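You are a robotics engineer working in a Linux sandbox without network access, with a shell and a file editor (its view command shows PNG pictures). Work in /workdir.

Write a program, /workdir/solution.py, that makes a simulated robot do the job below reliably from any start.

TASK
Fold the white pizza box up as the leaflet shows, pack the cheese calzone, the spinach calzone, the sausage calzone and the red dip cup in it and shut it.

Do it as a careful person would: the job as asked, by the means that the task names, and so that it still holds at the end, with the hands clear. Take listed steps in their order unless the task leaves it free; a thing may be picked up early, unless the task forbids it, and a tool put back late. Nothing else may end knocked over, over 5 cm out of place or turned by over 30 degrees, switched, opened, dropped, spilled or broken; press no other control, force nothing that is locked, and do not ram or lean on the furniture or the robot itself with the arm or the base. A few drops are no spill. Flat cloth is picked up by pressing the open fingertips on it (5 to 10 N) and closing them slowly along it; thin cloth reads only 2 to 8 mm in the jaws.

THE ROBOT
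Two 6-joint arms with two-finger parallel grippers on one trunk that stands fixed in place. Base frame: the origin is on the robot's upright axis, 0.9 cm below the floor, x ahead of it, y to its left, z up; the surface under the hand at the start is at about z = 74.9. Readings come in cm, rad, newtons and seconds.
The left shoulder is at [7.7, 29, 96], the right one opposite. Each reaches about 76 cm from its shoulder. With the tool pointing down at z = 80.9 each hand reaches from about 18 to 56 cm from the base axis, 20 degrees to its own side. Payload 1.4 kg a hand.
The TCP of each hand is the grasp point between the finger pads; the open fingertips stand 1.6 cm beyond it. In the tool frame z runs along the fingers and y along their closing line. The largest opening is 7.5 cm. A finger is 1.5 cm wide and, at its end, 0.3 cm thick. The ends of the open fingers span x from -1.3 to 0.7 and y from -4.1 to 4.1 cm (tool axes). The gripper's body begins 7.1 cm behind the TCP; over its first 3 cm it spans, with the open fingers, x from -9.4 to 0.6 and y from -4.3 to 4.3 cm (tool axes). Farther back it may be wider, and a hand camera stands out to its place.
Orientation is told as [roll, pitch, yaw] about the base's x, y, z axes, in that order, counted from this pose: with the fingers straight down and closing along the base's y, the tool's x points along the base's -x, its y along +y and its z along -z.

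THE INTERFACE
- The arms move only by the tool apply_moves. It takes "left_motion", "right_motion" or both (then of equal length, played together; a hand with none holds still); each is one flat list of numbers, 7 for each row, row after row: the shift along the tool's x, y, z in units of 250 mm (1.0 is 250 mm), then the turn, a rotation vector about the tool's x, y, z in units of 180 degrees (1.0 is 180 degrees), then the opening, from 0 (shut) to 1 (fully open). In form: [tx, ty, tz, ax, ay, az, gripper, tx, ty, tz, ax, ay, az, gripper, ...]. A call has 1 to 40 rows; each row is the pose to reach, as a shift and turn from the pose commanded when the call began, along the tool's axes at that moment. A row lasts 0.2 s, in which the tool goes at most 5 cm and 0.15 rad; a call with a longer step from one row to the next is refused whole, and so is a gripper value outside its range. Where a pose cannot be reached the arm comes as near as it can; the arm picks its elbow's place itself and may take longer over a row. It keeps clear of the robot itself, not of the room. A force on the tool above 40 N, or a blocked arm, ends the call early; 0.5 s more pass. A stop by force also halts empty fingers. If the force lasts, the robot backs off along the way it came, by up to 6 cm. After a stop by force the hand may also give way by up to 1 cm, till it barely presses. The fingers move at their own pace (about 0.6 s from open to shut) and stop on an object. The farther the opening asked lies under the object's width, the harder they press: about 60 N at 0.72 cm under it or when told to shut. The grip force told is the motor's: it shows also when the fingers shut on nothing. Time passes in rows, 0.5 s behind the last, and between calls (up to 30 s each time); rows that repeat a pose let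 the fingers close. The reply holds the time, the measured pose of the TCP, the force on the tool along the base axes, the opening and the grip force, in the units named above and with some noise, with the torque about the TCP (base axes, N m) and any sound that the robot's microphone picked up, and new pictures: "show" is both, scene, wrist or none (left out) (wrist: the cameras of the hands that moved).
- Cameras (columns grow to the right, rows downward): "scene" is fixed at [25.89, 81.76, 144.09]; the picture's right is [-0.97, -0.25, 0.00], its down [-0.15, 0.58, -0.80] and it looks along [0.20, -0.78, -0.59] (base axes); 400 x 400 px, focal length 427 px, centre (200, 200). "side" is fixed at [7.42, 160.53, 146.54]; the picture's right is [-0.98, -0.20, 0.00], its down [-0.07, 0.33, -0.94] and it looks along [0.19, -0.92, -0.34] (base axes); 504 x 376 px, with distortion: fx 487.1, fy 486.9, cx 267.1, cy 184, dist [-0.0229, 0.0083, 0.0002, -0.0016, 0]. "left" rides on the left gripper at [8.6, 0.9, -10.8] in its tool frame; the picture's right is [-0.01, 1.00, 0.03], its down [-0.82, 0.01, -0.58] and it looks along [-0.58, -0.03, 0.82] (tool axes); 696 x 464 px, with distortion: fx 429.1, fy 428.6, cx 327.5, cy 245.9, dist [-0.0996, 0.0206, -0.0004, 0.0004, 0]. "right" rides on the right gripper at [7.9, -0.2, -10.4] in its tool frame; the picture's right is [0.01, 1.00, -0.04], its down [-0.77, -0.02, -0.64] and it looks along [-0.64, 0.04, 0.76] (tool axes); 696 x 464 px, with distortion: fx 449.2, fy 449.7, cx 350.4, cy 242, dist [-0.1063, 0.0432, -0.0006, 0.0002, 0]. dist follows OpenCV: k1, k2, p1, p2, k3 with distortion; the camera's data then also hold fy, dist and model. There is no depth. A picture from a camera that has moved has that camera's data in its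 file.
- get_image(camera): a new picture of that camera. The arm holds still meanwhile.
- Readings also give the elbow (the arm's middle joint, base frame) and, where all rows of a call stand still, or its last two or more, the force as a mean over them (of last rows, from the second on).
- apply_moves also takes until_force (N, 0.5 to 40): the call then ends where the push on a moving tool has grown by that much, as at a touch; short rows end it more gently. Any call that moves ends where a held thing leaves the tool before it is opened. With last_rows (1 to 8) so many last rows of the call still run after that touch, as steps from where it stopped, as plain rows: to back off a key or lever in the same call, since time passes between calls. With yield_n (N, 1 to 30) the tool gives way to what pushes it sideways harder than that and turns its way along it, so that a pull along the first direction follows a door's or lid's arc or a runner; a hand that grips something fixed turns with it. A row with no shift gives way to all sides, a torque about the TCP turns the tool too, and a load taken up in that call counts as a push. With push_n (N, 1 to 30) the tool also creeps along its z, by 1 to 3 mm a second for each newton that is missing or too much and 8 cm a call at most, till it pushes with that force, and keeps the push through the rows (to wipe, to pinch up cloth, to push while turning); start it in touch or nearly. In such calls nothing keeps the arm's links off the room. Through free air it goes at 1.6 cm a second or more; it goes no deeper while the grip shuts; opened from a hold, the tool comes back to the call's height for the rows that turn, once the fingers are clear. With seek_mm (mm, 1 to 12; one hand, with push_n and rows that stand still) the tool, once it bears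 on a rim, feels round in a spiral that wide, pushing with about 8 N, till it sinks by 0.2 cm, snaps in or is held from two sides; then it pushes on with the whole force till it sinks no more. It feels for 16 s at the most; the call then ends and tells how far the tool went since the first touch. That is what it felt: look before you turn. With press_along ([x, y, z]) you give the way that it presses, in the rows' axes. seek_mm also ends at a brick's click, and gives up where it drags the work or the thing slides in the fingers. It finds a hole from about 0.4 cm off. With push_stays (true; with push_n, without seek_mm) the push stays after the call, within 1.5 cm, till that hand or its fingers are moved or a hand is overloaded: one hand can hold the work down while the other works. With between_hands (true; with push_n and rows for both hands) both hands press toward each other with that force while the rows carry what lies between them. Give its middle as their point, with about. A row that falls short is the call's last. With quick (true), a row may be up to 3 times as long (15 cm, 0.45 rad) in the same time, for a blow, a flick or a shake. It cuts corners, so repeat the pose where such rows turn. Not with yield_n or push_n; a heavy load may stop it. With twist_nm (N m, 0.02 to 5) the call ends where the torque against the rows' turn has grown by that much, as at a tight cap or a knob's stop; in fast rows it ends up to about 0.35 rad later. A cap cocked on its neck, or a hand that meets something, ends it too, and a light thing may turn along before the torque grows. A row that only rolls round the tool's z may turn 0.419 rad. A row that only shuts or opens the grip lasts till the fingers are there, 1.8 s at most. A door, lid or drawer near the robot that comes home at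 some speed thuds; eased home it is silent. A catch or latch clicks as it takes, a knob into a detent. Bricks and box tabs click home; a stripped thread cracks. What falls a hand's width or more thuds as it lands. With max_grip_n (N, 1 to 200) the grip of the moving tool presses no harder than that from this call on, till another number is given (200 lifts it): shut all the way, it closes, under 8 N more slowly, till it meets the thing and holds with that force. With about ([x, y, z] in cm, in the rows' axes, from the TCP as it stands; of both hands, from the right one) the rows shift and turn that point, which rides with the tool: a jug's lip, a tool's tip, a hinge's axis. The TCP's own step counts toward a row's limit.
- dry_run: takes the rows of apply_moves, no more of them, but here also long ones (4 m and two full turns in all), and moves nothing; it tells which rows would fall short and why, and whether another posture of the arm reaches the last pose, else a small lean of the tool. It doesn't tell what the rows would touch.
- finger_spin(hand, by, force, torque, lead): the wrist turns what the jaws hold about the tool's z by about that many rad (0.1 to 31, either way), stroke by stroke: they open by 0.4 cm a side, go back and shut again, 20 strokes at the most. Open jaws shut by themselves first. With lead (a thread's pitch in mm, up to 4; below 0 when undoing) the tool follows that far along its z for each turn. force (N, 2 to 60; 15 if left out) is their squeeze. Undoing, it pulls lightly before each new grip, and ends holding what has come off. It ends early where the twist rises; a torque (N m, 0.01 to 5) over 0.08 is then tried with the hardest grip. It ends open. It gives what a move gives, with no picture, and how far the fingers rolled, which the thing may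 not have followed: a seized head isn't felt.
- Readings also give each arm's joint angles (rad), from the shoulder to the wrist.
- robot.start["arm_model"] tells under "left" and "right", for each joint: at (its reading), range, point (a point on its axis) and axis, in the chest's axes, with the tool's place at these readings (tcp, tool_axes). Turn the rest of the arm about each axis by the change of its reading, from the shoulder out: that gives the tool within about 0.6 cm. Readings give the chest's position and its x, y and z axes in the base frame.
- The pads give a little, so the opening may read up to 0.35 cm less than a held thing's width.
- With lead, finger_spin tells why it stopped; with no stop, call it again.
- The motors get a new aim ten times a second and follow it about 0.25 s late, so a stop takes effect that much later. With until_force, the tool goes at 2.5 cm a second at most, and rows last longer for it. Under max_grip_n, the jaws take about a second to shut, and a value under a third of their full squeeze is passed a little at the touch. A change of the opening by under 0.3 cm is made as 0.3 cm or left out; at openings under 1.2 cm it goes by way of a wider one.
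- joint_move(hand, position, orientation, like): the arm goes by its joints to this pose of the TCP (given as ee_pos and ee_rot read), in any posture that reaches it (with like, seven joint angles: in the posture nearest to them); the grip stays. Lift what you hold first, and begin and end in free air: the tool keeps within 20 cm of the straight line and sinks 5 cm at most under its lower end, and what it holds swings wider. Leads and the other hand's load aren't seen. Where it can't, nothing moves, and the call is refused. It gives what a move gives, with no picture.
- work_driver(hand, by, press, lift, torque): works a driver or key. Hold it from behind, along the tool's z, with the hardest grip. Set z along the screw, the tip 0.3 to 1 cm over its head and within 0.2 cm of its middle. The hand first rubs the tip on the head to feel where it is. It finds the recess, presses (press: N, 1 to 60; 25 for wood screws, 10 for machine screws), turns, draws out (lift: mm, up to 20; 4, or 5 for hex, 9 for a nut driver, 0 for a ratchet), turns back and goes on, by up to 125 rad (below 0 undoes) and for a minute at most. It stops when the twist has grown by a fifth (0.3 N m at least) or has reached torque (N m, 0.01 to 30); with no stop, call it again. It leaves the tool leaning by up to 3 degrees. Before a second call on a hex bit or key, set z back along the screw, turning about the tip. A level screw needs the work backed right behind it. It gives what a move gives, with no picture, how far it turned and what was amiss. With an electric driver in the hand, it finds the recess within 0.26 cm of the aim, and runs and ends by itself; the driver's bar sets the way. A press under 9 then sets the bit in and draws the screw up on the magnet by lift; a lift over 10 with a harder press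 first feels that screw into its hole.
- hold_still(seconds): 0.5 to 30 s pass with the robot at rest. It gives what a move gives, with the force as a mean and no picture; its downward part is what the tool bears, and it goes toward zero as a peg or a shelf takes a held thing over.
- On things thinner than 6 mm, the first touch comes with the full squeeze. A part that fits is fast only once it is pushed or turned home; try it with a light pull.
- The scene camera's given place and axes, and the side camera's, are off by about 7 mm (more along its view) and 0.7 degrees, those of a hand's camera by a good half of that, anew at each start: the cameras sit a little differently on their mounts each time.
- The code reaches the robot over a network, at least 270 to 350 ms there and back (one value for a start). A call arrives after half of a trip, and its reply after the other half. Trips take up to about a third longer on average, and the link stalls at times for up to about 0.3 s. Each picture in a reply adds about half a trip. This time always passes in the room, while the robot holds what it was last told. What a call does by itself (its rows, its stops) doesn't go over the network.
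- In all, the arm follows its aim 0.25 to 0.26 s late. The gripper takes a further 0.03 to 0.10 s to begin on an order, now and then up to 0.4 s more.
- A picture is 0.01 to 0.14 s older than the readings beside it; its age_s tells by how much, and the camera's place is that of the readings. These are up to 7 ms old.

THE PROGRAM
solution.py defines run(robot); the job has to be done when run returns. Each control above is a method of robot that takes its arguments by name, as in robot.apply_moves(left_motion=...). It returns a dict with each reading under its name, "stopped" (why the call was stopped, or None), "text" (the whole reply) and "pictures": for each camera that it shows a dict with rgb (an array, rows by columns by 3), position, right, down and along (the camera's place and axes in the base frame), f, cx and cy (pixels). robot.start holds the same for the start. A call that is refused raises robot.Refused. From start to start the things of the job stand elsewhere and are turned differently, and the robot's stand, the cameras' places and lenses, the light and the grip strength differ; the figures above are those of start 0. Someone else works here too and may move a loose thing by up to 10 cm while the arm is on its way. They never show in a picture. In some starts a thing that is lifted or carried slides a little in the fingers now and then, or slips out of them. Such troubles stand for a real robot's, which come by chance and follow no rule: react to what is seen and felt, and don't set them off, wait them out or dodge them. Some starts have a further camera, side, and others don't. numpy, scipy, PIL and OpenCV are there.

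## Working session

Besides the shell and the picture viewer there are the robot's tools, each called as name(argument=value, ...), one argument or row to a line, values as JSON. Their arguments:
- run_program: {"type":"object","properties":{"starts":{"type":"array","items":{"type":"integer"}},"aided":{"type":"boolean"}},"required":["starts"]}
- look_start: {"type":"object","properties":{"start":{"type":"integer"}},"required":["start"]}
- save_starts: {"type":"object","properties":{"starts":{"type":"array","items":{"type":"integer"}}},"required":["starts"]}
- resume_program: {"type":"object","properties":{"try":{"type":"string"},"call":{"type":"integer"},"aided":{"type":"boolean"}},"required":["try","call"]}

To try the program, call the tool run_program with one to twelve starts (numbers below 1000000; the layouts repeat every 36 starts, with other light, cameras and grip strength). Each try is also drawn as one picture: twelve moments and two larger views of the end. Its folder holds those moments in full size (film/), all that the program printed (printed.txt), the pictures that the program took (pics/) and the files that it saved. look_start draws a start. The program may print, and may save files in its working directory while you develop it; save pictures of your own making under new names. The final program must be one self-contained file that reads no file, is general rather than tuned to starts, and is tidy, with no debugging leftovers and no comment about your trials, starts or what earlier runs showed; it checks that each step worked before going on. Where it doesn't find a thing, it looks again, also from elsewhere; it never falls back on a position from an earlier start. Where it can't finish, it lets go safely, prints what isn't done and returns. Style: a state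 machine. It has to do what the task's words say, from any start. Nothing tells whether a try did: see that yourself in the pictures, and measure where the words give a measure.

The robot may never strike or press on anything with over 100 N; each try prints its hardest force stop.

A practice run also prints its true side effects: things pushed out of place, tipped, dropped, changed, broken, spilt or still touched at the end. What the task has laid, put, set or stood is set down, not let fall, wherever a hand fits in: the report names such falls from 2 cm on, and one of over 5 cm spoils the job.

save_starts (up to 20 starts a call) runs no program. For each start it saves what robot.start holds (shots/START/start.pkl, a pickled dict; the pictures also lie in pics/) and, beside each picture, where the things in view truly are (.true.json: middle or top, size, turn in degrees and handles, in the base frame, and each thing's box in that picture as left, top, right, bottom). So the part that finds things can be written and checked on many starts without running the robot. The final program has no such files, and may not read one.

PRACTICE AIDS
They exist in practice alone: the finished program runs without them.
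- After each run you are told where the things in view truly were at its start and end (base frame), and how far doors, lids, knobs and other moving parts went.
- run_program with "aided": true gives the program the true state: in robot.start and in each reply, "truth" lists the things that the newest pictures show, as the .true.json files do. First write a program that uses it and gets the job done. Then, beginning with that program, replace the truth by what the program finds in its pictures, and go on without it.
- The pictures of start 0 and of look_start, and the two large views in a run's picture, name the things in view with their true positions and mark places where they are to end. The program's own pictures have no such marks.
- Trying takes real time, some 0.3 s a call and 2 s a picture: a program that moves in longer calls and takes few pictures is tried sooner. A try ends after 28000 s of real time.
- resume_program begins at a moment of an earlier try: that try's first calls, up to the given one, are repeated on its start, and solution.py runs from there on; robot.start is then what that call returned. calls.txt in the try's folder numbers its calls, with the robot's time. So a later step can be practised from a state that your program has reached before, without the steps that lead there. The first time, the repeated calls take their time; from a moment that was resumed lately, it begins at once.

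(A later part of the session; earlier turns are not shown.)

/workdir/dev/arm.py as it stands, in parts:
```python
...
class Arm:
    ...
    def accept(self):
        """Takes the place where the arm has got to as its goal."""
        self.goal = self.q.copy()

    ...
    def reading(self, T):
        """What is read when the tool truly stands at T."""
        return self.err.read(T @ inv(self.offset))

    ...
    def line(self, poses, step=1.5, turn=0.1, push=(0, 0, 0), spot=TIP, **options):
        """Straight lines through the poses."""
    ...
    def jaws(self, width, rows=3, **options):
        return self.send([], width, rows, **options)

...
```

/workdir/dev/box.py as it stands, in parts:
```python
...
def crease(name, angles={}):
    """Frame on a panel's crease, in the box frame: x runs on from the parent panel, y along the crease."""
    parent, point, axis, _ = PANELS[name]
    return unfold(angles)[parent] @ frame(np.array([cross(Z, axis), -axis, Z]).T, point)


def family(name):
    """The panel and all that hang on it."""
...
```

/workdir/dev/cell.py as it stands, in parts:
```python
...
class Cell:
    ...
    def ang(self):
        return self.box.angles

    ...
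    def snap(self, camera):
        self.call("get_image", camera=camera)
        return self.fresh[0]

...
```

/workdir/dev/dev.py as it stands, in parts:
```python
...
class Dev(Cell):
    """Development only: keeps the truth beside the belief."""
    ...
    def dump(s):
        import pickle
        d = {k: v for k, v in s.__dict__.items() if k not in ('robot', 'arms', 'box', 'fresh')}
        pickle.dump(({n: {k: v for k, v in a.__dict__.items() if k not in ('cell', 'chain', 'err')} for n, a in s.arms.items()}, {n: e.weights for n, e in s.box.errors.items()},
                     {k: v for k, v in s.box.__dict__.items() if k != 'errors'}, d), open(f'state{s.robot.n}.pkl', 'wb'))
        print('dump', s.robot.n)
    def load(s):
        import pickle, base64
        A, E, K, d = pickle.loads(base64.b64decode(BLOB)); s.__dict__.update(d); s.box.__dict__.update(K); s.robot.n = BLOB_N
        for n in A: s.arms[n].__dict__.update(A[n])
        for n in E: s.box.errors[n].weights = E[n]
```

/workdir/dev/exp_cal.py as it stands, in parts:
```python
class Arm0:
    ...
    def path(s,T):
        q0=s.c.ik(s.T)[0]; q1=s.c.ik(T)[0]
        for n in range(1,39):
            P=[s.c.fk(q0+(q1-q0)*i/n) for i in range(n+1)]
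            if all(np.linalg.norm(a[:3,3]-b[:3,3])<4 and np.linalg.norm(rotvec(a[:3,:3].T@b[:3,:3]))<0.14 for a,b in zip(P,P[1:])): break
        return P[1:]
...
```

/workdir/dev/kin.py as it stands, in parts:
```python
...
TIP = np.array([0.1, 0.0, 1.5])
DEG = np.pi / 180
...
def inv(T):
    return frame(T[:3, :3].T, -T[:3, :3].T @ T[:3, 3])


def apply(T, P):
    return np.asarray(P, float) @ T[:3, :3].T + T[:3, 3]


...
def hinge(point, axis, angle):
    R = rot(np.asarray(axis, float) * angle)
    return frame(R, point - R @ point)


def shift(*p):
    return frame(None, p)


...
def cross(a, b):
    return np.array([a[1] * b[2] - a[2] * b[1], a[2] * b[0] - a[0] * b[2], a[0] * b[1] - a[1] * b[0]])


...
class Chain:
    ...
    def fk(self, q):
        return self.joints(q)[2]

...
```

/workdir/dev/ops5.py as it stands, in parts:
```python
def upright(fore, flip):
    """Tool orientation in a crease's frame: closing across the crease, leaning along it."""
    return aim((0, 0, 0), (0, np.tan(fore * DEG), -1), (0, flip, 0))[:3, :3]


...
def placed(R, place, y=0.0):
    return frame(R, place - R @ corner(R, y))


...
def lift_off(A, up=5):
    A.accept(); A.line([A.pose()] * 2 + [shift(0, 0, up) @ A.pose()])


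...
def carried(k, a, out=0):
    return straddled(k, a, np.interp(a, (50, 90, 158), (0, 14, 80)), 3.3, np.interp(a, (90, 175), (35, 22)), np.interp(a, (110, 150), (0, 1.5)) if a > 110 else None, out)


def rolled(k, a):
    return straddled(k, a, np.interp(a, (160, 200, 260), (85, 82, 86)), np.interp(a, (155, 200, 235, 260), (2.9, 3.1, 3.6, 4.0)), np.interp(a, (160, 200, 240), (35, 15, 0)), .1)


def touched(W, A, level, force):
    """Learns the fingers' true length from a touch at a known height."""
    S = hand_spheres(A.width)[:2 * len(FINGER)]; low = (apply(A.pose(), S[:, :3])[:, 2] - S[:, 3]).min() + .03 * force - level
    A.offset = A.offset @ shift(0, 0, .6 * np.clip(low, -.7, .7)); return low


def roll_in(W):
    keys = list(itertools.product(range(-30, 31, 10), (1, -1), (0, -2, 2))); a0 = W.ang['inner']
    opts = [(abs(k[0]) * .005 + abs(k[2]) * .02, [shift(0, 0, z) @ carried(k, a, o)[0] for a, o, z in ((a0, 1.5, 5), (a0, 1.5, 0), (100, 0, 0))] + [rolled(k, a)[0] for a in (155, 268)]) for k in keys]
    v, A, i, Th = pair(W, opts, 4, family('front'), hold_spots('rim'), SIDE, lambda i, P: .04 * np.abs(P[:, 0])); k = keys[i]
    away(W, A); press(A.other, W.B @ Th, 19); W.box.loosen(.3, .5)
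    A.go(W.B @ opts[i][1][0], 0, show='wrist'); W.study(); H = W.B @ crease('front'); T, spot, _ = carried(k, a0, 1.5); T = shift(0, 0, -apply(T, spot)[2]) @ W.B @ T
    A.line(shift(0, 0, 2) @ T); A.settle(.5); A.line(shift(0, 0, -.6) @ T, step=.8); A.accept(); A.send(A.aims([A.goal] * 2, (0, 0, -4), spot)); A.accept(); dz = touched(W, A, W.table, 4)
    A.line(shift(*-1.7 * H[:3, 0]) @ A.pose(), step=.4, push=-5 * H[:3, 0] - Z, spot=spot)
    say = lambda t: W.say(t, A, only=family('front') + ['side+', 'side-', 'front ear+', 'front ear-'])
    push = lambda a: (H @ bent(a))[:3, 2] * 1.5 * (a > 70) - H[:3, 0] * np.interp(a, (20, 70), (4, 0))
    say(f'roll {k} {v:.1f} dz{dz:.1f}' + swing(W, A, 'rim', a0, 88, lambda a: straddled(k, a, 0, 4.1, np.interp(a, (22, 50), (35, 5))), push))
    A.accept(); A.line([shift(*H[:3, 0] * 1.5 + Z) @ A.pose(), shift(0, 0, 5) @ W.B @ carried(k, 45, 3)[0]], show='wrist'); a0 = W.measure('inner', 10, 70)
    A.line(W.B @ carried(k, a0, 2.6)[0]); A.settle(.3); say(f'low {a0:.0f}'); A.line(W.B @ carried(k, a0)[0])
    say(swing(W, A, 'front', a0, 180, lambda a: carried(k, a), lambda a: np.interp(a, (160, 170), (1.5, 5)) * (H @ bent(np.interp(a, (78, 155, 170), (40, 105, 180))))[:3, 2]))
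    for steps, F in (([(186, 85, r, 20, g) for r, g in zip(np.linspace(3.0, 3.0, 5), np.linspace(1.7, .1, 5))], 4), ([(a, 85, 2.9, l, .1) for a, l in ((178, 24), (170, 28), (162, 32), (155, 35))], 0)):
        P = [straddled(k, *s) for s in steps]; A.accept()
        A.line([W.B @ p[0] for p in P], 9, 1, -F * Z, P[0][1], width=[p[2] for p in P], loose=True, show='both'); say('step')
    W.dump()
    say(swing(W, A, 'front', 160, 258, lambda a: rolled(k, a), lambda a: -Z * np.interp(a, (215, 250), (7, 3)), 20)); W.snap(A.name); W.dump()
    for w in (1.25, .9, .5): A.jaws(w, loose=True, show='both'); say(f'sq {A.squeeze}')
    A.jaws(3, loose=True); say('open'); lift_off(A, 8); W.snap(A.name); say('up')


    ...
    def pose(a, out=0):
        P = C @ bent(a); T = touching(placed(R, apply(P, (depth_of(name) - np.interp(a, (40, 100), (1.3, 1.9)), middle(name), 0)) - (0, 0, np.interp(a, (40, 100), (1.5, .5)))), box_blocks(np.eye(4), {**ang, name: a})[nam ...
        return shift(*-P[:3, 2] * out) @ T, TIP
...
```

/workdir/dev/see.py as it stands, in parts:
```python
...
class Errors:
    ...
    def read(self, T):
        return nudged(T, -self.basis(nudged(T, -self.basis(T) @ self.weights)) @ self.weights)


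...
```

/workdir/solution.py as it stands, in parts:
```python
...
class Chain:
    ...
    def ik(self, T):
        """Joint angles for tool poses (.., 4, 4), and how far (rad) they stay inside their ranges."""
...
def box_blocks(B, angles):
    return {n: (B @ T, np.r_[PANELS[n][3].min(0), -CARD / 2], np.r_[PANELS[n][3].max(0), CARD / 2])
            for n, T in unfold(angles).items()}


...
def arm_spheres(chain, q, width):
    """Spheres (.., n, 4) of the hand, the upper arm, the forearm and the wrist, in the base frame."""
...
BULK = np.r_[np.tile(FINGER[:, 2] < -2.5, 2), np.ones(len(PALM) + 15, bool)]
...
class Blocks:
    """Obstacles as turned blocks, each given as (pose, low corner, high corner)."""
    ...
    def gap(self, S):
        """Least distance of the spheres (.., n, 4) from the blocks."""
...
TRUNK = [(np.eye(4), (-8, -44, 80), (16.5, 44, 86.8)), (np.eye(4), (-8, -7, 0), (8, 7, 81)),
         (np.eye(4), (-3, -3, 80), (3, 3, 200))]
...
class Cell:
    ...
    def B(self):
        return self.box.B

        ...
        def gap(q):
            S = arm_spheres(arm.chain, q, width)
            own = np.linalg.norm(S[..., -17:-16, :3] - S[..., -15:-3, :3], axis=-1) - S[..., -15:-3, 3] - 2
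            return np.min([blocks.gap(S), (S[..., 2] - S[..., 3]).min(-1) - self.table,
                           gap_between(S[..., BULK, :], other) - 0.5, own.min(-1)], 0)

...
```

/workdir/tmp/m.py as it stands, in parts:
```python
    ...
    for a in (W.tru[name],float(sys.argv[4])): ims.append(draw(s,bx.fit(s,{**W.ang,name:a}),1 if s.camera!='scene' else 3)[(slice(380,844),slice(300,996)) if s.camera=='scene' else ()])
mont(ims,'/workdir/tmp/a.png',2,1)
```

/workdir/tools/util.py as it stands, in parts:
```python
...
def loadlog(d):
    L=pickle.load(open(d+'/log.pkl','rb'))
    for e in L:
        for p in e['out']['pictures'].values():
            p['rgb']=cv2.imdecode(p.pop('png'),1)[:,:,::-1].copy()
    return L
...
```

```bash
cd /workdir && cat > dev/e15.py <<'E'
def main(robot):
    W = Dev(robot); W.load(); A = W.arms['left']
    say = lambda t: W.say(t, A, only=family('front') + ['side+', 'side-', 'front ear+', 'front ear-'])
    A.accept(); A.line([A.pose()] * 2, push=-2 * Z, loose=True); say('calm')
    A.jaws(0, 7, loose=True, max_grip_n=6); say(f'sq {A.squeeze}')
    for F in (8, 14, 20, 25):
        A.accept(); o = A.line([shift(0, 0, -.3) @ A.pose()] * 3, push=-F * Z, loose=True); say(f'push {F} {A.squeeze}')
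    print(o['text'][:900])
    A.accept(); A.line([A.pose()] * 3, loose=True); A.jaws(4, loose=True, max_grip_n=200); say('open'); lift_off(A, 8); W.snap(A.name); say('up'); W.dump()
E
./blob 052 264; ./mk kin cam box solid see arm cell dev blob ops5 tries e15
```

```text
(no output)
```

resume_program(
  try="052_start18",
  call=264,
  aided=true,
)

```text
start 18: the program ran to its end; ended at 640 s after 10 calls; force stops 0; side effects: calzone box inner is still touched; calzone box lid is still touched; picture: runs/053_start18/film.png
truly, at the start (base frame, cm): white pizza box middle [39.9, 17.2, 74.6], turned 179.0 degrees; cheese calzone middle [41.4, 52.7, 75.5], turned -9.0 degrees; white pizza box inside top [39.9, 17.0, 74.7], turned 179.0 degrees; spinach calzone middle [53.3, 48.8, 75.5], turned 56.0 degrees; sausage calzone middle [35.0, -42.9, 75.5], turned 136.0 degrees; red dip cup middle [29.2, -29.8, 75.7], turned 164.0 degrees; white pizza box right front ear middle [27.4, 30.8, 74.6], turned to -0.0 degrees (shut 90.0, open 0.0); white pizza box right side middle [27.1, 17.5, 74.6], turned to 0.0 degrees (shut 90.0, open 0.0); white pizza box front wall middle [40.2, 30.5, 74.6], turned to -0.0 degrees (shut 90.0, open 0.0); white pizza box wall top middle [40.3, 33.5, 74.6], turned to -0.0 degrees (shut 90.0, open 0.0); white pizza box inner wall middle [40.4, 36.4, 74.6], turned to 0.0 degrees (shut 90.0, open 0.0); white pizza box lid flap middle [39.0, -21.3, 74.6], turned to 0.0 degrees (shut 90.0, open 0.0); white pizza box right back ear middle [26.8, 4.3, 74.6], turned to 0.0 degrees (shut 90.0, open 0.0); white pizza box left front ear middle [53.0, 30.1, 74.6], turned to -0.0 degrees (shut 90.0, open 0.0); white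 pizza box back wall middle [39.6, 3.9, 74.6], turned to -0.0 degrees (shut 90.0, open 0.0); white pizza box left side middle [52.7, 16.9, 74.6], turned to 0.0 degrees (shut 90.0, open 0.0)
truly, at the end (base frame, cm): white pizza box middle [41.0, 15.1, 78.7], turned 177.0 degrees; cheese calzone middle [41.4, 52.7, 75.5], turned -9.0 degrees; spinach calzone middle [53.3, 48.8, 75.5], turned 56.0 degrees; sausage calzone middle [35.0, -42.9, 75.5], turned 136.0 degrees; red dip cup middle [29.2, -29.8, 75.7], turned 164.0 degrees; white pizza box front wall middle [41.5, 24.6, 84.2], turned to 89.4 degrees (shut 90.0, open 0.0); white pizza box inner wall middle [41.4, 23.3, 84.4], turned to 113.7 degrees (shut 90.0, open 0.0); white pizza box wall top middle [41.4, 23.6, 86.9], turned to 51.0 degrees (shut 90.0, open 0.0); white pizza box back wall middle [40.3, 2.3, 75.2], turned to 2.4 degrees (shut 90.0, open 0.0); white pizza box left front ear middle [48.8, 23.9, 84.2], turned to 89.5 degrees (shut 90.0, open 0.0); white pizza box right front ear middle [34.2, 24.6, 84.2], turned to 89.5 degrees (shut 90.0, open 0.0); white pizza box lid middle [39.7, -10.5, 74.6], turned to 13.5 degrees (shut 90.0, open 0.0); white pizza box right back ear middle [33.1, 4.3, 78.4], turned to 80.9 degrees (shut 90.0, open 0.0); white pizza box left back ear middle [47.8, 3.6, 78.4], turned to 80.9 degrees (shut 90.0, open 0.0); white pizza box left side middle [51.2, 13.8, 81.3], turned to 87.9 degrees (shut 90.0, open 0.0); white pizza box right lid wing middle [27.9, -10.2, 74.6], turned to 0.1 degrees (shut 90.0, open 0.0)
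truly, parts that move: white pizza box right front ear turns from 90 (shut) to 0 (open) degrees: -0 at the start, -0 to 106 on the way, 89.5 at the end; white pizza box right side turns from 90 (shut) to 0 (open) degrees: 0 at the start, 0 to 82.4 on the way, 82.4 at the end; white pizza box front wall turns from 90 (shut) to 0 (open) degrees: -0 at the start, -0 to 92.2 on the way, 89.4 at the end; white pizza box wall top turns from 90 (shut) to 0 (open) degrees: -0 at the start, -0.3 to 60.2 on the way, 51 at the end; white pizza box inner wall turns from 90 (shut) to 0 (open) degrees: 0 at the start, 0 to 123.9 on the way, 113.7 at the end; white pizza box lid flap turns from 90 (shut) to 0 (open) degrees: 0 at the start, 0 to 0 on the way, 0 at the end; white pizza box right back ear turns from 90 (shut) to 0 (open) degrees: 0 at the start, 0 to 81.3 on the way, 80.9 at the end; white pizza box left front ear turns from 90 (shut) to 0 (open) degrees: -0 at the start, -0 to 101.6 on the way, 89.5 at the end
[265] calm front=90 fe+=90 fe-=90 inner=121 rim=54 side-=88 | l [ -0.8 -10.4   1.4] F[1. 3. 5.] w1.77 | 41.0 15.6 177.0 
[266] sq 8.3 front=90 fe+=90 fe-=90 inner=120 rim=59 side-=88 | l [ -0.8 -10.3   1.3] F[-1.  3.  3.] w0.92 | 41.0 15.6 177.0 
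[267] push 8 9.2 front=90 fe+=90 fe-=90 inner=120 rim=60 side-=88 | l [ -0.7 -10.3   1.1] F[ 1.  2. 15.] w0.92 | 41.0 15.6 177.0 
[268] push 14 5.1 front=90 fe+=90 fe-=90 inner=119 rim=60 side-=88 | l [ -0.6 -10.3   0.3] F[ 1.  3. 17.] w0.97 | 41.0 15.6 177.0 
[269] push 20 5.2 front=90 fe+=90 fe-=90 inner=119 rim=60 side-=88 | l [ -0.1 -10.4  -0.2] F[ 2.  2. 28.] w0.97 | 41.0 15.6 177.0 
[270] push 25 5.2 front=90 fe+=90 fe-=90 inner=119 rim=60 side-=88 | l [  0.  -10.5  -0.5] F[ 2.  3. 32.] w0.97 | 41.0 15.6 177.0 
clock: 633.1
left_ee_pos: [41.31, 26.25, 76.0]
left_ee_rot: [-0.092, -0.415, 0.023]
left_contact_force: [-1.8, -2.7, 32.5]
left_ft_torque: [0.0, 0.21, 0.1]
left_grip_width: 0.97
left_gripper_force: 5.2
left_joint angles: [0.07, 0.475, 0.0, 2.241, 0.005, 1.515, 0.086]
left_elbow: [19.99, 29.0, 119.5]
right_ee_pos: [39.24, -1.06, 76.45]
right_ee_rot: [-0.031, -0.571, 1.515]
right_contact_force: [-2.7, -2.0, 25.4]
right_ft_torque: [-0.07, 0.16, -0.06]
right_grip_width: 0.0
right_gripper_force: 41.3
right_joint angles: [0.632, 0.677, 0.0, 1.873, 0.182, 1.162, -0.789]
right_elbow: [20.99, -19.1, 116.61]
left joints allow a turn about the tool's z of: [2.269, -2.094]
chest position: [-0.07, -0.04, 96.01]
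chest axes: [[1.0, 0.0, 0.0008], [0.0, 1.0, 0.0003], [-0.0008, -0.0003, 1.0]]
[272] open front=90 fe+=90 fe-=90 inner=119 rim=60 | l [ -0.7 -11.5   0.4] F[ 3. -1. 19.] w3.93 | 41.0 15.6 177.0 
[274] up front=89 fe+=90 fe-=90 inner=114 rim=51 side-=88 | l [-1.2 -9.6  7.6] F[-2.  7. -8.] w4.03 | 41.0 15.1 177.0 16
dump 274
calls 274 cpu 0.1
```

```bash
cd /workdir && python3 - <<'E'
import sys; sys.path.insert(0,'tools')
from util import *
import cv2, numpy as np
L=loadlog('runs/053_start18')
for e in L[1:8]:
    T={t['name'].replace('white pizza box','').strip():t for t in e['out']['truth']}
    print(e['n'],[(T[k]['now']) for k in('front wall','wall top','inner wall')], T['inner wall']['centre'])
print(T['inner wall']); print(T['wall top'])
L=loadlog('runs/052_start18')
ims=[e['out']['pictures']['left']['rgb'] for e in L if 'left' in e['out']['pictures']]
cv2.imwrite('tmp/a.png',np.hstack([ims[-5],ims[-2]])[:,:,::-1])
E
```

```text
265 [90.4, 53.8, 120.9] [41.6, 25.4, 77.7]
266 [90.5, 58.7, 120.5] [41.6, 25.6, 77.6]
267 [90.5, 60.0, 119.5] [41.6, 25.6, 77.6]
268 [90.5, 60.0, 119.3] [41.6, 25.6, 77.6]
269 [90.5, 60.1, 119.2] [41.6, 25.6, 77.6]
270 [90.5, 60.2, 119.2] [41.6, 25.6, 77.6]
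271 [90.5, 60.2, 119.2] [41.6, 25.6, 77.6]
{'name': 'white pizza box inner wall', 'centre': [41.6, 25.6, 77.6], 'handles': [[41.6, 25.6, 75.8]], 'moves': 'turns', 'axis': [1.0, -0.05, 0.0], 'pivot': [41.6, 25.6, 80.2], 'now': 119.2, 'shut_open': [90.0, 0.0]}
{'name': 'white pizza box wall top', 'centre': [41.6, 25.9, 80.1], 'moves': 'turns', 'axis': [1.0, -0.05, 0.0], 'pivot': [41.6, 26.2, 79.9], 'now': 60.2, 'shut_open': [90.0, 0.0]}
```

View /workdir/tmp/a.png

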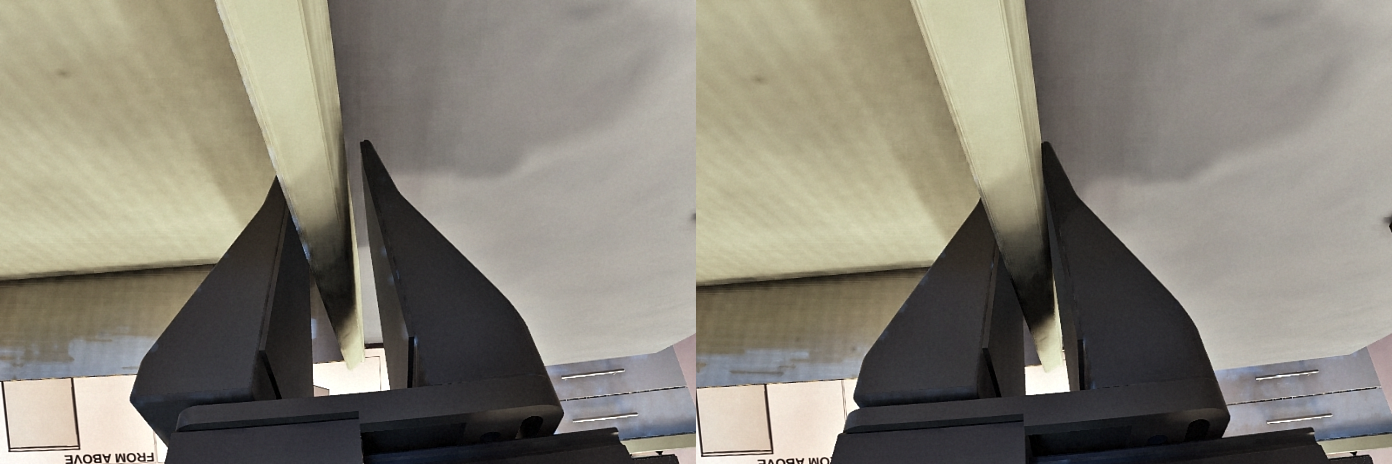

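```bash
cd /workdir && python3 - <<'E'
s=open('dev/ops5.py').read()
s=s.replace("keys = list(itertools.product(range(-30, 31, 10), (1, -1), (0, -2, 2))); a0 = W.ang['inner']","keys = [(f * s, s, u * s) for f in range(-30, 11, 10) for s in (1, -1) for u in (3.5, 5)]; a0 = W.ang['inner']")
s=s.replace("+ [rolled(k, a)[0] for a in (155, 268)]) for k in keys]","+ [rolled(k, a)[0] for a in (155, 268)] + [heeled(k, 31)]) for k in keys]")
s=s.replace("(2.9, 3.1, 3.6, 4.0)","(2.9, 3.1, 3.3, 3.2)")
s=s.replace("def touched(","""HEEL = np.array([-9.0, 0, -7.1])


def heeled(k, tilt):
    return crease('front') @ placed(upright(tilt * k[1], k[1]), np.array([-.34, k[2], 2.6]))


def touched(""")
s=s.replace("""    for w in (1.25, .9, .5): A.jaws(w, loose=True, show='both'); say(f'sq {A.squeeze}')
    A.jaws(3, loose=True); say('open'); lift_off(A, 8); W.snap(A.name); say('up')
""","""    A.accept(); A.line([W.B @ heeled(k, k[0] * k[1])] * 3, width=1.25, loose=True); say('shut')
    A.line([W.B @ heeled(k, t) for t in np.linspace(k[0] * k[1], 29, 8)], turn=.07, loose=True); say('tilted'); W.dump()
    for F in (8, 15, 22):
        A.accept(); A.line([A.pose()] * 3, push=-F * Z, spot=HEEL, loose=True); say(f'push {F} {A.squeeze}')
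    A.jaws(0, 6, loose=True, max_grip_n=15, show='both'); say(f'sq {A.squeeze}')
    A.accept(); A.line([A.pose()] * 3, loose=True); A.jaws(4, loose=True, max_grip_n=200); say('open'); lift_off(A, 8); W.snap(A.name); say('up')
""")
open('dev/ops5.py','w').write(s)
E
./blob 046 220; ./mk kin cam box solid see arm cell dev blob ops5 tries e14; python3 tools/mock.py 046:220 2>&1 | cut -c1-150 | tail -12
```

```text
  File "solution.py", line 1398, in run
    main(r)
  File "solution.py", line 1366, in main
    roll_in(W)
  File "solution.py", line 1288, in roll_in
    v, A, i, Th = pair(W, opts, 4, family('front'), hold_spots('rim'), SIDE, lambda i, P: .04 * np.abs(P[:, 0])); k = keys[i]
  File "solution.py", line 1121, in pair
    if not best[0]: raise Fault('no pair')
Fault: no pair
calls 220 cpu 0.1
```

```bash
cd /workdir && cat tools/mock.py | head -60; cat > tmp/w.py <<'E'
"""W for a dumped state, with the current solution.py: world('046',220)"""
import sys,glob,pickle,base64; sys.path.insert(0,'/workdir/tools')
from util import loadlog
exec(open('/workdir/solution.py').read())
np.set_printoptions(precision=2,suppress=True,linewidth=170)
def world(run,n):
    global BLOB,BLOB_N
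    d=sorted(glob.glob(f'/workdir/runs/{run}*'))[0]; L=loadlog(d); N0=int(open(d+'/printed.txt').read().split('calls ')[-1].split()[0])-len(L)+1
    class R: start={**L[0]['out'],**L[n-N0]['out']}
    BLOB=base64.b64encode(open(f'{d}/state{n}.pkl','rb').read()); BLOB_N=n
    W=Dev(R()); W.load(); return W
E
python3 - <<'E'
exec(open('/workdir/tmp/w.py').read())
W=world('046',220); A=W.arms['left']; print(A.chain.low,A.chain.high)
for k in [(-20,1,3.5),(-10,1,3.5),(0,1,3.5),(0,1,5)]:
    P=[shift(0, 0, z) @ carried(k, a, o)[0] for a, o, z in ((12, 1.5, 5), (12, 1.5, 0), (100, 0, 0))] + [rolled(k, a)[0] for a in (155, 268)] + [heeled(k, 31)]
    Q,r=A.chain.ik(W.B@np.array(P)); S=arm_spheres(A.chain,Q,4)[:,BULK]
    print(k,r,Q[-1],Blocks(TRUNK).gap(S),Blocks([b for n,b in box_blocks(W.B,W.ang).items() if n not in family('front')]).gap(S))
E
```

```text
"""Kinematic stand-in for smoke tests: python3 tools/mock.py START"""
import sys; sys.path.insert(0,'/workdir/tools')
from util import *
import os
os.chdir('/workdir/tmp')
G={}; exec(compile(open('/workdir/solution.py').read(),'solution.py','exec'),G)
frame,rot,inv,pose_of,rpy_of=[G[k] for k in 'frame rot inv pose_of rpy_of'.split()]
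G['MOCK']=True
def _find(W,*a,**k):
    if W.B[0,3]==0: W.box.B=frame(G['rz'](np.radians(W.b['yaw'])),W.b['centre'])
def _measure(W,name,lo,hi,shots=None): W.ang[name]=(lo+hi)/2+5; return W.ang[name]
G['Cell'].find_box=_find; G['Cell'].study=lambda *a:True; G['Cell'].measure=_measure; G['tool_offset']=lambda s:np.eye(4)
_a=G['Arm'].aims; G['Arm'].aims=lambda s,Q,push=(0,0,0),spot=None:_a(s,Q)
_l=G['Dev'].load
def _load(W):
    _l(W)
    for A in W.arms.values(): A.restart()
G['Dev'].load=_load
class Mock:
    class Refused(Exception): pass
    def __init__(s,i):
        if ':' in i:
            import glob; r,n=i.split(':'); s.start=dict([e for e in loadlog(glob.glob(f'/workdir/runs/{r}*')[0]) if e['n']==int(n)][-1]['out']); o=start(18); s.start['pictures']=o['pictures']; s.start['arm_model']=o['arm_model']
        else: o=s.start=start(int(i)); s.start['truth']=list(truth(int(i)).values())
        s.T={h:pose_of(s.start[h+'_ee_pos'],s.start[h+'_ee_rot']) for h in('left','right')}; s.w={h:7.5 for h in s.T}
        s.M={}
        for h in s.T:
            p=s.start['pictures'][h]; s.M[h]=inv(pose_of(o[h+'_ee_pos'],o[h+'_ee_rot']))@frame(np.array([p['right'],p['down'],p['along']]).T,p['position'])
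        s.ch={h:G['Chain'](h,s.start['arm_model'][h]) for h in s.T}; s.q={h:s.ch[h].ik(s.T[h])[0] for h in s.T}; s.cmd=dict(s.T); s.t=0
    def reply(s,cams=()):
        o=dict(stopped=None,text='',truth=s.start['truth'],pictures={},clock=s.t)
        for h,T in s.T.items():
            o.update({h+'_ee_pos':T[:3,3].tolist(),h+'_ee_rot':rpy_of(T).tolist(),h+'_grip_width':s.w[h],h+'_gripper_force':10.,h+'_contact_force':[0,0,0]})
        for c in cams:
            p=dict(s.start['pictures'][c])
            if c in s.T: C=s.T[c]@s.M[c]; p.update(position=C[:3,3],right=C[:3,0],down=C[:3,1],along=C[:3,2])
            o['pictures'][c]=p
        return o
    def apply_moves(s,show='none',**kw):
        hs=[h for h in s.T if h+'_motion' in kw]
        for h in hs:
            R=np.array(kw[h+'_motion']).reshape(-1,7); assert len(R)<=40 and 0<=R[:,6].min() and R[:,6].max()<=1, R[:,6]; last=np.eye(4)
            for r in R:
                D=frame(rot(r[3:6]*np.pi),r[:3]*25); d,a=G['apart'](D,last); last=D
                if d>5.001 or a>.1501: raise s.Refused('step')
                q=s.ch[h].ik(s.cmd[h]@D)[0]; dead=G['Arm'].DEAD+.00055*np.abs(s.ch[h].jacobian(q)[2]); q=q+G['Arm'].SAG; s.q[h]=np.clip(s.q[h],q-dead,q+dead)
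            s.cmd[h]=s.cmd[h]@D; s.T[h]=s.ch[h].fk(s.q[h]); s.w[h]=R[-1,6]*7.5
        s.t+=len(R)*.2+.9
        return s.reply(hs*(show in('wrist','both'))+['scene']*(show in('scene','both')))
    def get_image(s,camera): return s.reply([camera])
    def hold_still(s,seconds): return s.reply()
if __name__=='__main__':
    for i in sys.argv[1:]: G['run'](Mock(i))
[-3.02 -1.54  0.03 -1.54 -1.54 -2.06] [2.58 2.06 3.05 1.54 1.54 2.06]
(-20, 1, 3.5) [0.8  0.85 0.87 0.84 0.74 0.12] [-0.11  1.08  1.19  1.41  0.02 -0.03] [6.33 6.33 5.83 5.47 5.12 5.77] [12.36 11.59  6.61  3.89  1.76 -0.25]
(-10, 1, 3.5) [0.56 0.7  0.76 0.9  0.95 0.12] [-0.11  1.08  1.19  1.41  0.02 -0.03] [6.96 6.61 7.42 7.6  6.96 5.77] [12.51 11.71  6.82  4.15  2.07 -0.25]
(0, 1, 3.5) [0.36 0.49 0.54 0.66 0.89 0.12] [-0.11  1.08  1.19  1.41  0.02 -0.03] [6.64 6.27 7.14 7.35 7.46 5.77] [12.46 11.67  6.74  4.05  1.92 -0.25]
(0, 1, 5) [0.39 0.52 0.57 0.68 0.92 0.18] [-0.11  1.02  1.31  1.35  0.02 -0.03] [6.77 6.4  7.25 7.45 6.62 6.  ] [12.44 11.65  6.71  3.99  1.81 -0.66]
```

```bash
cd /workdir && sed -i "s/pair(W, opts, 4, family('front'), hold_spots('rim')/pair(W, opts, 4, PANELS, hold_spots('rim')/" dev/ops5.py; ./mk kin cam box solid see arm cell dev blob ops5 tries e14; python3 tools/mock.py 046:220 2>&1 | cut -c1-100 | tail -4
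```

```text
[259] open front=0 fe+=82 fe-=77 side+=82 side-=72 | l [  5.3 -10.5   2.9] F[0. 0. 0.] w4.0 | 41.0 1
[261] up front=0 fe+=82 fe-=77 side+=82 side-=72 | l [  5.3 -10.5  10.9] F[0. 0. 0.] w4.0 | 41.0 15.
dump 261
calls 261 cpu 0.6
```

resume_program(
  try="046_start18",
  call=220,
  aided=true,
)

```text
start 18: the program ran to its end; ended at 642 s after 56 calls; force stops 0; side effects: calzone box lid is still touched; picture: runs/054_start18/film.png
truly, at the start (base frame, cm): white pizza box middle [39.9, 17.2, 74.6], turned 179.0 degrees; cheese calzone middle [41.4, 52.7, 75.5], turned -9.0 degrees; white pizza box inside top [39.9, 17.0, 74.7], turned 179.0 degrees; spinach calzone middle [53.3, 48.8, 75.5], turned 56.0 degrees; sausage calzone middle [35.0, -42.9, 75.5], turned 136.0 degrees; red dip cup middle [29.2, -29.8, 75.7], turned 164.0 degrees; white pizza box right front ear middle [27.4, 30.8, 74.6], turned to -0.0 degrees (shut 90.0, open 0.0); white pizza box right side middle [27.1, 17.5, 74.6], turned to 0.0 degrees (shut 90.0, open 0.0); white pizza box front wall middle [40.2, 30.5, 74.6], turned to -0.0 degrees (shut 90.0, open 0.0); white pizza box wall top middle [40.3, 33.5, 74.6], turned to -0.0 degrees (shut 90.0, open 0.0); white pizza box inner wall middle [40.4, 36.4, 74.6], turned to 0.0 degrees (shut 90.0, open 0.0); white pizza box lid flap middle [39.0, -21.3, 74.6], turned to 0.0 degrees (shut 90.0, open 0.0); white pizza box right back ear middle [26.8, 4.3, 74.6], turned to 0.0 degrees (shut 90.0, open 0.0); white pizza box left front ear middle [53.0, 30.1, 74.6], turned to -0.0 degrees (shut 90.0, open 0.0); white pizza box back wall middle [39.6, 3.9, 74.6], turned to -0.0 degrees (shut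 90.0, open 0.0); white pizza box left side middle [52.7, 16.9, 74.6], turned to 0.0 degrees (shut 90.0, open 0.0)
truly, at the end (base frame, cm): white pizza box middle [41.5, 15.7, 74.6], turned 176.0 degrees; cheese calzone middle [41.4, 52.7, 75.5], turned -9.0 degrees; white pizza box inside top [41.5, 15.5, 74.7], turned 176.0 degrees; spinach calzone middle [53.3, 48.8, 75.5], turned 56.0 degrees; sausage calzone middle [35.0, -42.9, 75.5], turned 136.0 degrees; red dip cup middle [29.2, -29.8, 75.7], turned 164.0 degrees; white pizza box back wall middle [40.5, 2.4, 74.6], turned to -0.0 degrees (shut 90.0, open 0.0); white pizza box inner wall middle [42.3, 27.3, 80.5], turned to 72.1 degrees (shut 90.0, open 0.0); white pizza box lid middle [39.6, -10.4, 74.6], turned to 0.0 degrees (shut 90.0, open 0.0); white pizza box right front ear middle [34.9, 26.7, 77.3], turned to 85.7 degrees (shut 90.0, open 0.0); white pizza box wall top middle [42.5, 29.6, 79.1], turned to 31.0 degrees (shut 90.0, open 0.0); white pizza box right back ear middle [33.3, 5.5, 77.3], turned to 81.1 degrees (shut 90.0, open 0.0); white pizza box left back ear middle [48.2, 4.4, 77.6], turned to 81.0 degrees (shut 90.0, open 0.0); white pizza box front wall middle [42.4, 28.0, 76.7], turned to 51.9 degrees (shut 90.0, open 0.0); white pizza box right side middle [31.2, 16.4, 77.2], turned to 87.8 degrees (shut 90.0, open 0.0); white pizza box right lid wing middle [27.8, -9.9, 74.6], turned to 0.1 degrees (shut 90.0, open 0.0)
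truly, parts that move: white pizza box right front ear turns from 90 (shut) to 0 (open) degrees: -0 at the start, -0 to 100.6 on the way, 85.7 at the end; white pizza box right side turns from 90 (shut) to 0 (open) degrees: 0 at the start, 0 to 87.9 on the way, 87.8 at the end; white pizza box front wall turns from 90 (shut) to 0 (open) degrees: -0 at the start, -0 to 91.6 on the way, 51.9 at the end; white pizza box wall top turns from 90 (shut) to 0 (open) degrees: -0 at the start, -0.3 to 57.3 on the way, 31 at the end; white pizza box inner wall turns from 90 (shut) to 0 (open) degrees: 0 at the start, 0 to 123.1 on the way, 72.1 at the end; white pizza box lid flap turns from 90 (shut) to 0 (open) degrees: 0 at the start, 0 to 0 on the way, 0 at the end; white pizza box right back ear turns from 90 (shut) to 0 (open) degrees: 0 at the start, 0 to 81.3 on the way, 81.1 at the end; white pizza box left front ear turns from 90 (shut) to 0 (open) degrees: -0 at the start, -0 to 101.8 on the way, 89.5 at the end
[237] roll (0, 1, 5) 0.4 dz0.2 33:-0,5,22,82,77 47/0.6:3,8,26,82,77 55/0.8:5,11,31,82,77 60/0.8:5,12,34,82,77 69/0.8:3,14,45,82,77 82/0.5:-0,13,66,82,77 96:0,12,81,82,77 x1.6 front=0 fe+=82 inner=81 rim=12 | l [  5.6 -16.5   4.7] F[-2. -4.  3.] w0.0 | 41.0 15.5 177.0 
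[239] low 37 front=0 fe+=82 inner=40 rim=1 | l [  5.7 -22.7   1.2] F[-1.  0.  2.] w0.0 | 41.0 15.5 177.0 
[252]  57:3,3,50,82,77 74:5,4,54,82,77 86:8,6,61,82,77 97:12,9,72,82,77 108:23,12,82,82,77 126:54,8,68,82,76 146:75,7,63,87,84 162:90,6,62,90,97 170:92,6,65,101,100 173:92,6,69,99,100 175:91,7,72,96,100 177:91,7,74,92,100 x2.0 front=91 fe+=92 fe-=100 inner=74 rim=7 side+=82 | l [  5.7 -10.6   5.4] F[-1. -1. 11.] w5.36 | 41.0 15.5 177.0 
[253] step front=91 fe+=97 fe-=102 inner=76 rim=8 side+=82 | l [ 5.6 -9.6  5.9] F[-5. -2.  6.] w3.54 | 41.0 15.5 177.0 
[254] step front=88 fe+=89 fe-=89 inner=60 rim=6 side+=82 | l [  5.7 -10.2   6.5] F[4. 2. 2.] w3.52 | 41.0 15.5 177.0 
dump 254
[265]  173:89,8,76,89,92 181:91,8,82,91,94 185:92,9,84,99,96 188:91,9,88,96,95 204:90,10,110,90,90 214:90,15,112,91,91 221:90,18,114,90,90 228:90,24,116,90,90 234:90,29,117,90,90 246:90,35,120,90,90 259:90,45,123,90,90 x6.4 front=90 fe+=90 fe-=90 inner=123 rim=45 side+=87 | l [  5.7 -10.4   2.5] F[-1.  8.  9.] w1.52 | 41.0 15.6 177.0 
dump 266
[267] shut front=90 fe+=90 fe-=90 inner=121 rim=50 side+=88 | l [  5.7 -10.    2.5] F[-3.  1.  1.] w1.29 | 41.0 15.6 177.0 
[268] tilted front=90 fe+=90 fe-=90 inner=121 rim=50 side+=88 | l [  5.1 -10.3   2.7] F[8. 1. 1.] w1.31 | 41.5 15.7 176.0 
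dump 268
[269] push 8 4.6 front=90 fe+=90 fe-=90 inner=121 rim=50 side+=88 | l [  5.1 -10.3   2.6] F[ 2. -0.  8.] w1.29 | 41.5 15.7 176.0 
[270] push 15 4.6 front=90 fe+=90 fe-=90 inner=121 rim=50 side+=88 | l [  5.2 -10.3   2.5] F[ 2.  1. 15.] w1.29 | 41.5 15.7 176.0 
[271] push 22 4.4 front=90 fe+=90 fe-=90 inner=118 rim=53 side+=88 | l [  5.2 -10.3   2.3] F[ 2. -0. 23.] w1.29 | 41.5 15.7 176.0 
[272] sq 15.1 front=90 fe+=90 fe-=90 inner=121 rim=56 side+=88 | l [  5.2 -10.5   2.3] F[ 1.  1. 23.] w0.99 | 41.5 15.7 176.0 
[274] open front=89 fe+=90 fe-=90 inner=106 rim=48 side+=88 | l [  5.1 -10.7   2.8] F[5. 1. 4.] w3.96 | 41.5 15.7 176.0 
[276] up front=52 fe+=86 inner=72 rim=31 side+=88 | l [  5.4 -10.4  10.5] F[ 0.  0. -2.] w3.96 | 41.5 15.7 176.0 
dump 276
calls 276 cpu 1.1
```

```bash
cd /workdir && python3 - <<'E'
import sys; sys.path.insert(0,'tools')
from util import *
import cv2, numpy as np
L=loadlog('runs/054_start18')
e=[e for e in L if 'scene' in e['out']['pictures']][-1]; P=e['out']['pictures']
a=cv2.resize(P['scene']['rgb'][130:270,100:280],None,fx=464/140,fy=464/140,interpolation=cv2.INTER_CUBIC)
cv2.imwrite('tmp/a.png',np.hstack([a,P['left']['rgb']])[:,:,::-1])
E
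```

```text
(no output)
```

View /workdir/tmp/a.png

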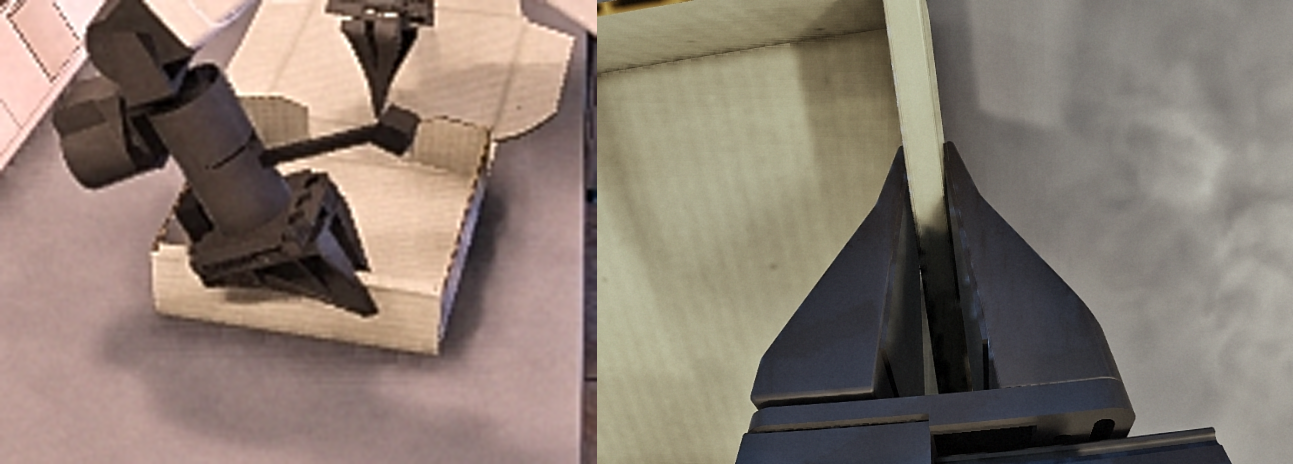

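```bash
cd /workdir && cat > dev/e15.py <<'E'
def main(robot):
    W = Dev(robot); W.load(); A = W.arms['left']; H = W.B @ crease('front'); out = H[:3, 0]
    say = lambda t: W.say(t, A, only=family('front') + ['side+'])
    A.accept(); T = A.pose(); A.line([shift(*out * d) @ T for d in np.linspace(0, 1.05, 5)[1:]], width=np.linspace(1.3, 3, 5)[1:], loose=True); say('wide')
    A.line([A.chain.fk(A.goal) @ inv(A.reading(A.pose())) @ A.pose()] * 3, push=-15 * Z, spot=HEEL, loose=True); say('press')
    T = shift(*out * .5) @ A.pose(); c = apply(T, TIP); s = np.sign(cross(Z, apply(T, HEEL) - c) @ -out)
    for a in (3, 6, 9):
        A.line([hinge(c, Z, s * a * DEG) @ T] * 2, push=-15 * Z - 5 * out, spot=HEEL, loose=True); say(f'yaw {a} {apply(inv(W.B) @ A.pose(), HEEL).round(1)}')
    A.accept(); A.line([A.pose()] * 3, loose=True); A.jaws(5, loose=True, show='both'); say('open'); lift_off(A, 8); W.snap(A.name); say('up'); W.dump()
E
./blob 054 268; ./mk kin cam box solid see arm cell dev blob ops5 tries e15
```

```text
(no output)
```

resume_program(
  try="054_start18",
  call=268,
  aided=true,
)

```text
start 18: the program ran to its end; ended at 643 s after 9 calls; force stops 0; side effects: calzone box lid is still touched; picture: runs/055_start18/film.png
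truly, at the start (base frame, cm): white pizza box middle [39.9, 17.2, 74.6], turned 179.0 degrees; cheese calzone middle [41.4, 52.7, 75.5], turned -9.0 degrees; white pizza box inside top [39.9, 17.0, 74.7], turned 179.0 degrees; spinach calzone middle [53.3, 48.8, 75.5], turned 56.0 degrees; sausage calzone middle [35.0, -42.9, 75.5], turned 136.0 degrees; red dip cup middle [29.2, -29.8, 75.7], turned 164.0 degrees; white pizza box right front ear middle [27.4, 30.8, 74.6], turned to -0.0 degrees (shut 90.0, open 0.0); white pizza box right side middle [27.1, 17.5, 74.6], turned to 0.0 degrees (shut 90.0, open 0.0); white pizza box front wall middle [40.2, 30.5, 74.6], turned to -0.0 degrees (shut 90.0, open 0.0); white pizza box wall top middle [40.3, 33.5, 74.6], turned to -0.0 degrees (shut 90.0, open 0.0); white pizza box inner wall middle [40.4, 36.4, 74.6], turned to 0.0 degrees (shut 90.0, open 0.0); white pizza box lid flap middle [39.0, -21.3, 74.6], turned to 0.0 degrees (shut 90.0, open 0.0); white pizza box right back ear middle [26.8, 4.3, 74.6], turned to 0.0 degrees (shut 90.0, open 0.0); white pizza box left front ear middle [53.0, 30.1, 74.6], turned to -0.0 degrees (shut 90.0, open 0.0); white pizza box back wall middle [39.6, 3.9, 74.6], turned to -0.0 degrees (shut 90.0, open 0.0); white pizza box left side middle [52.7, 16.9, 74.6], turned to 0.0 degrees (shut 90.0, open 0.0)
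truly, at the end (base frame, cm): white pizza box middle [41.5, 15.7, 74.6], turned 176.0 degrees; cheese calzone middle [41.4, 52.7, 75.5], turned -9.0 degrees; white pizza box inside top [41.4, 15.5, 74.7], turned 176.0 degrees; spinach calzone middle [53.3, 48.8, 75.5], turned 56.0 degrees; sausage calzone middle [35.0, -42.9, 75.5], turned 136.0 degrees; red dip cup middle [29.2, -29.8, 75.7], turned 164.0 degrees; white pizza box back wall middle [40.5, 2.4, 74.6], turned to -0.0 degrees (shut 90.0, open 0.0); white pizza box inner wall middle [42.3, 27.4, 80.6], turned to 72.1 degrees (shut 90.0, open 0.0); white pizza box lid middle [39.6, -10.4, 74.6], turned to 0.0 degrees (shut 90.0, open 0.0); white pizza box right front ear middle [34.9, 26.7, 77.3], turned to 85.5 degrees (shut 90.0, open 0.0); white pizza box wall top middle [42.5, 29.6, 79.1], turned to 28.0 degrees (shut 90.0, open 0.0); white pizza box right back ear middle [33.3, 5.5, 77.3], turned to 81.1 degrees (shut 90.0, open 0.0); white pizza box left back ear middle [48.2, 4.4, 77.6], turned to 81.0 degrees (shut 90.0, open 0.0); white pizza box front wall middle [42.4, 28.0, 76.7], turned to 51.9 degrees (shut 90.0, open 0.0); white pizza box right side middle [31.2, 16.4, 77.2], turned to 87.7 degrees (shut 90.0, open 0.0); white pizza box right lid wing middle [27.8, -9.9, 74.6], turned to 0.1 degrees (shut 90.0, open 0.0)
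truly, parts that move: white pizza box right front ear turns from 90 (shut) to 0 (open) degrees: -0 at the start, -0 to 100.6 on the way, 85.5 at the end; white pizza box right side turns from 90 (shut) to 0 (open) degrees: 0 at the start, 0 to 87.7 on the way, 87.7 at the end; white pizza box front wall turns from 90 (shut) to 0 (open) degrees: -0 at the start, -0 to 91.6 on the way, 51.9 at the end; white pizza box wall top turns from 90 (shut) to 0 (open) degrees: -0 at the start, -0.3 to 51.9 on the way, 28 at the end; white pizza box inner wall turns from 90 (shut) to 0 (open) degrees: 0 at the start, 0 to 123.1 on the way, 72.1 at the end; white pizza box lid flap turns from 90 (shut) to 0 (open) degrees: 0 at the start, 0 to 0 on the way, 0 at the end; white pizza box right back ear turns from 90 (shut) to 0 (open) degrees: 0 at the start, 0 to 81.3 on the way, 81.1 at the end; white pizza box left front ear turns from 90 (shut) to 0 (open) degrees: -0 at the start, -0 to 101.8 on the way, 91.3 at the end
[269] wide front=89 inner=111 rim=40 side+=88 | l [  5.1 -10.4   2.9] F[2. 4. 1.] w2.99 | 41.5 15.7 176.0 
[270] press front=89 inner=112 rim=40 side+=88 | l [  5.2 -10.4   2.6] F[-1.  4. 13.] w2.99 | 41.5 15.7 176.0 
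[271] yaw 3 [-6.8 -9.8  5.9] front=90 inner=106 rim=46 side+=88 | l [ 5.3 -9.8  2.6] F[ 3. -2. 16.] w2.94 | 41.5 15.7 176.0 
[272] yaw 6 [-6.8 -9.7  5.9] front=90 inner=106 rim=49 side+=88 | l [  5.3 -10.    2.6] F[ 3. -4. 15.] w2.92 | 41.5 15.7 176.0 
[273] yaw 9 [-6.8 -9.4  5.9] front=90 inner=107 rim=52 side+=88 | l [  5.3 -10.3   2.6] F[-1. -5. 14.] w2.92 | 41.5 15.7 176.0 
[275] open front=90 inner=102 rim=43 side+=88 | l [  5.2 -10.5   3. ] F[ 2. -1.  4.] w4.95 | 41.5 15.7 176.0 
[277] up front=52 inner=72 rim=28 side+=88 | l [  5.6 -10.4  10.4] F[-0. -0. -2.] w4.97 | 41.5 15.7 176.0 
dump 277
calls 277 cpu 0.1
```

```bash
cd /workdir && cat > dev/e15.py <<'E'
def main(robot):
    W = Dev(robot); W.load(); A = W.arms['left']; H = W.B @ crease('front'); out = H[:3, 0]; along = H[:3, 1]
    say = lambda t: W.say(t + f' {apply(inv(W.B) @ A.pose(), HEEL).round(1)}', A, only=family('front') + ['side+'])
    A.accept(); A.jaws(0, 6, loose=True, max_grip_n=6); say(f'sq {A.squeeze}')
    A.accept(); A.line([A.pose()] * 3, push=-24 * Z, spot=HEEL, loose=True); say('press')
    for d in (2, -2, -2, 2):
        A.accept(); A.line([shift(*along * d) @ A.pose()], step=.3, push=-24 * Z + 5 * d * along, spot=HEEL, loose=True); say(f'slide {d}')
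    A.accept(); A.line([A.pose()] * 3, loose=True); A.jaws(5, loose=True, show='both', max_grip_n=200); say('open'); lift_off(A, 8); W.snap(A.name); say('up'); W.dump()
E
./mk kin cam box solid see arm cell dev blob ops5 tries e15
```

```text
(no output)
```

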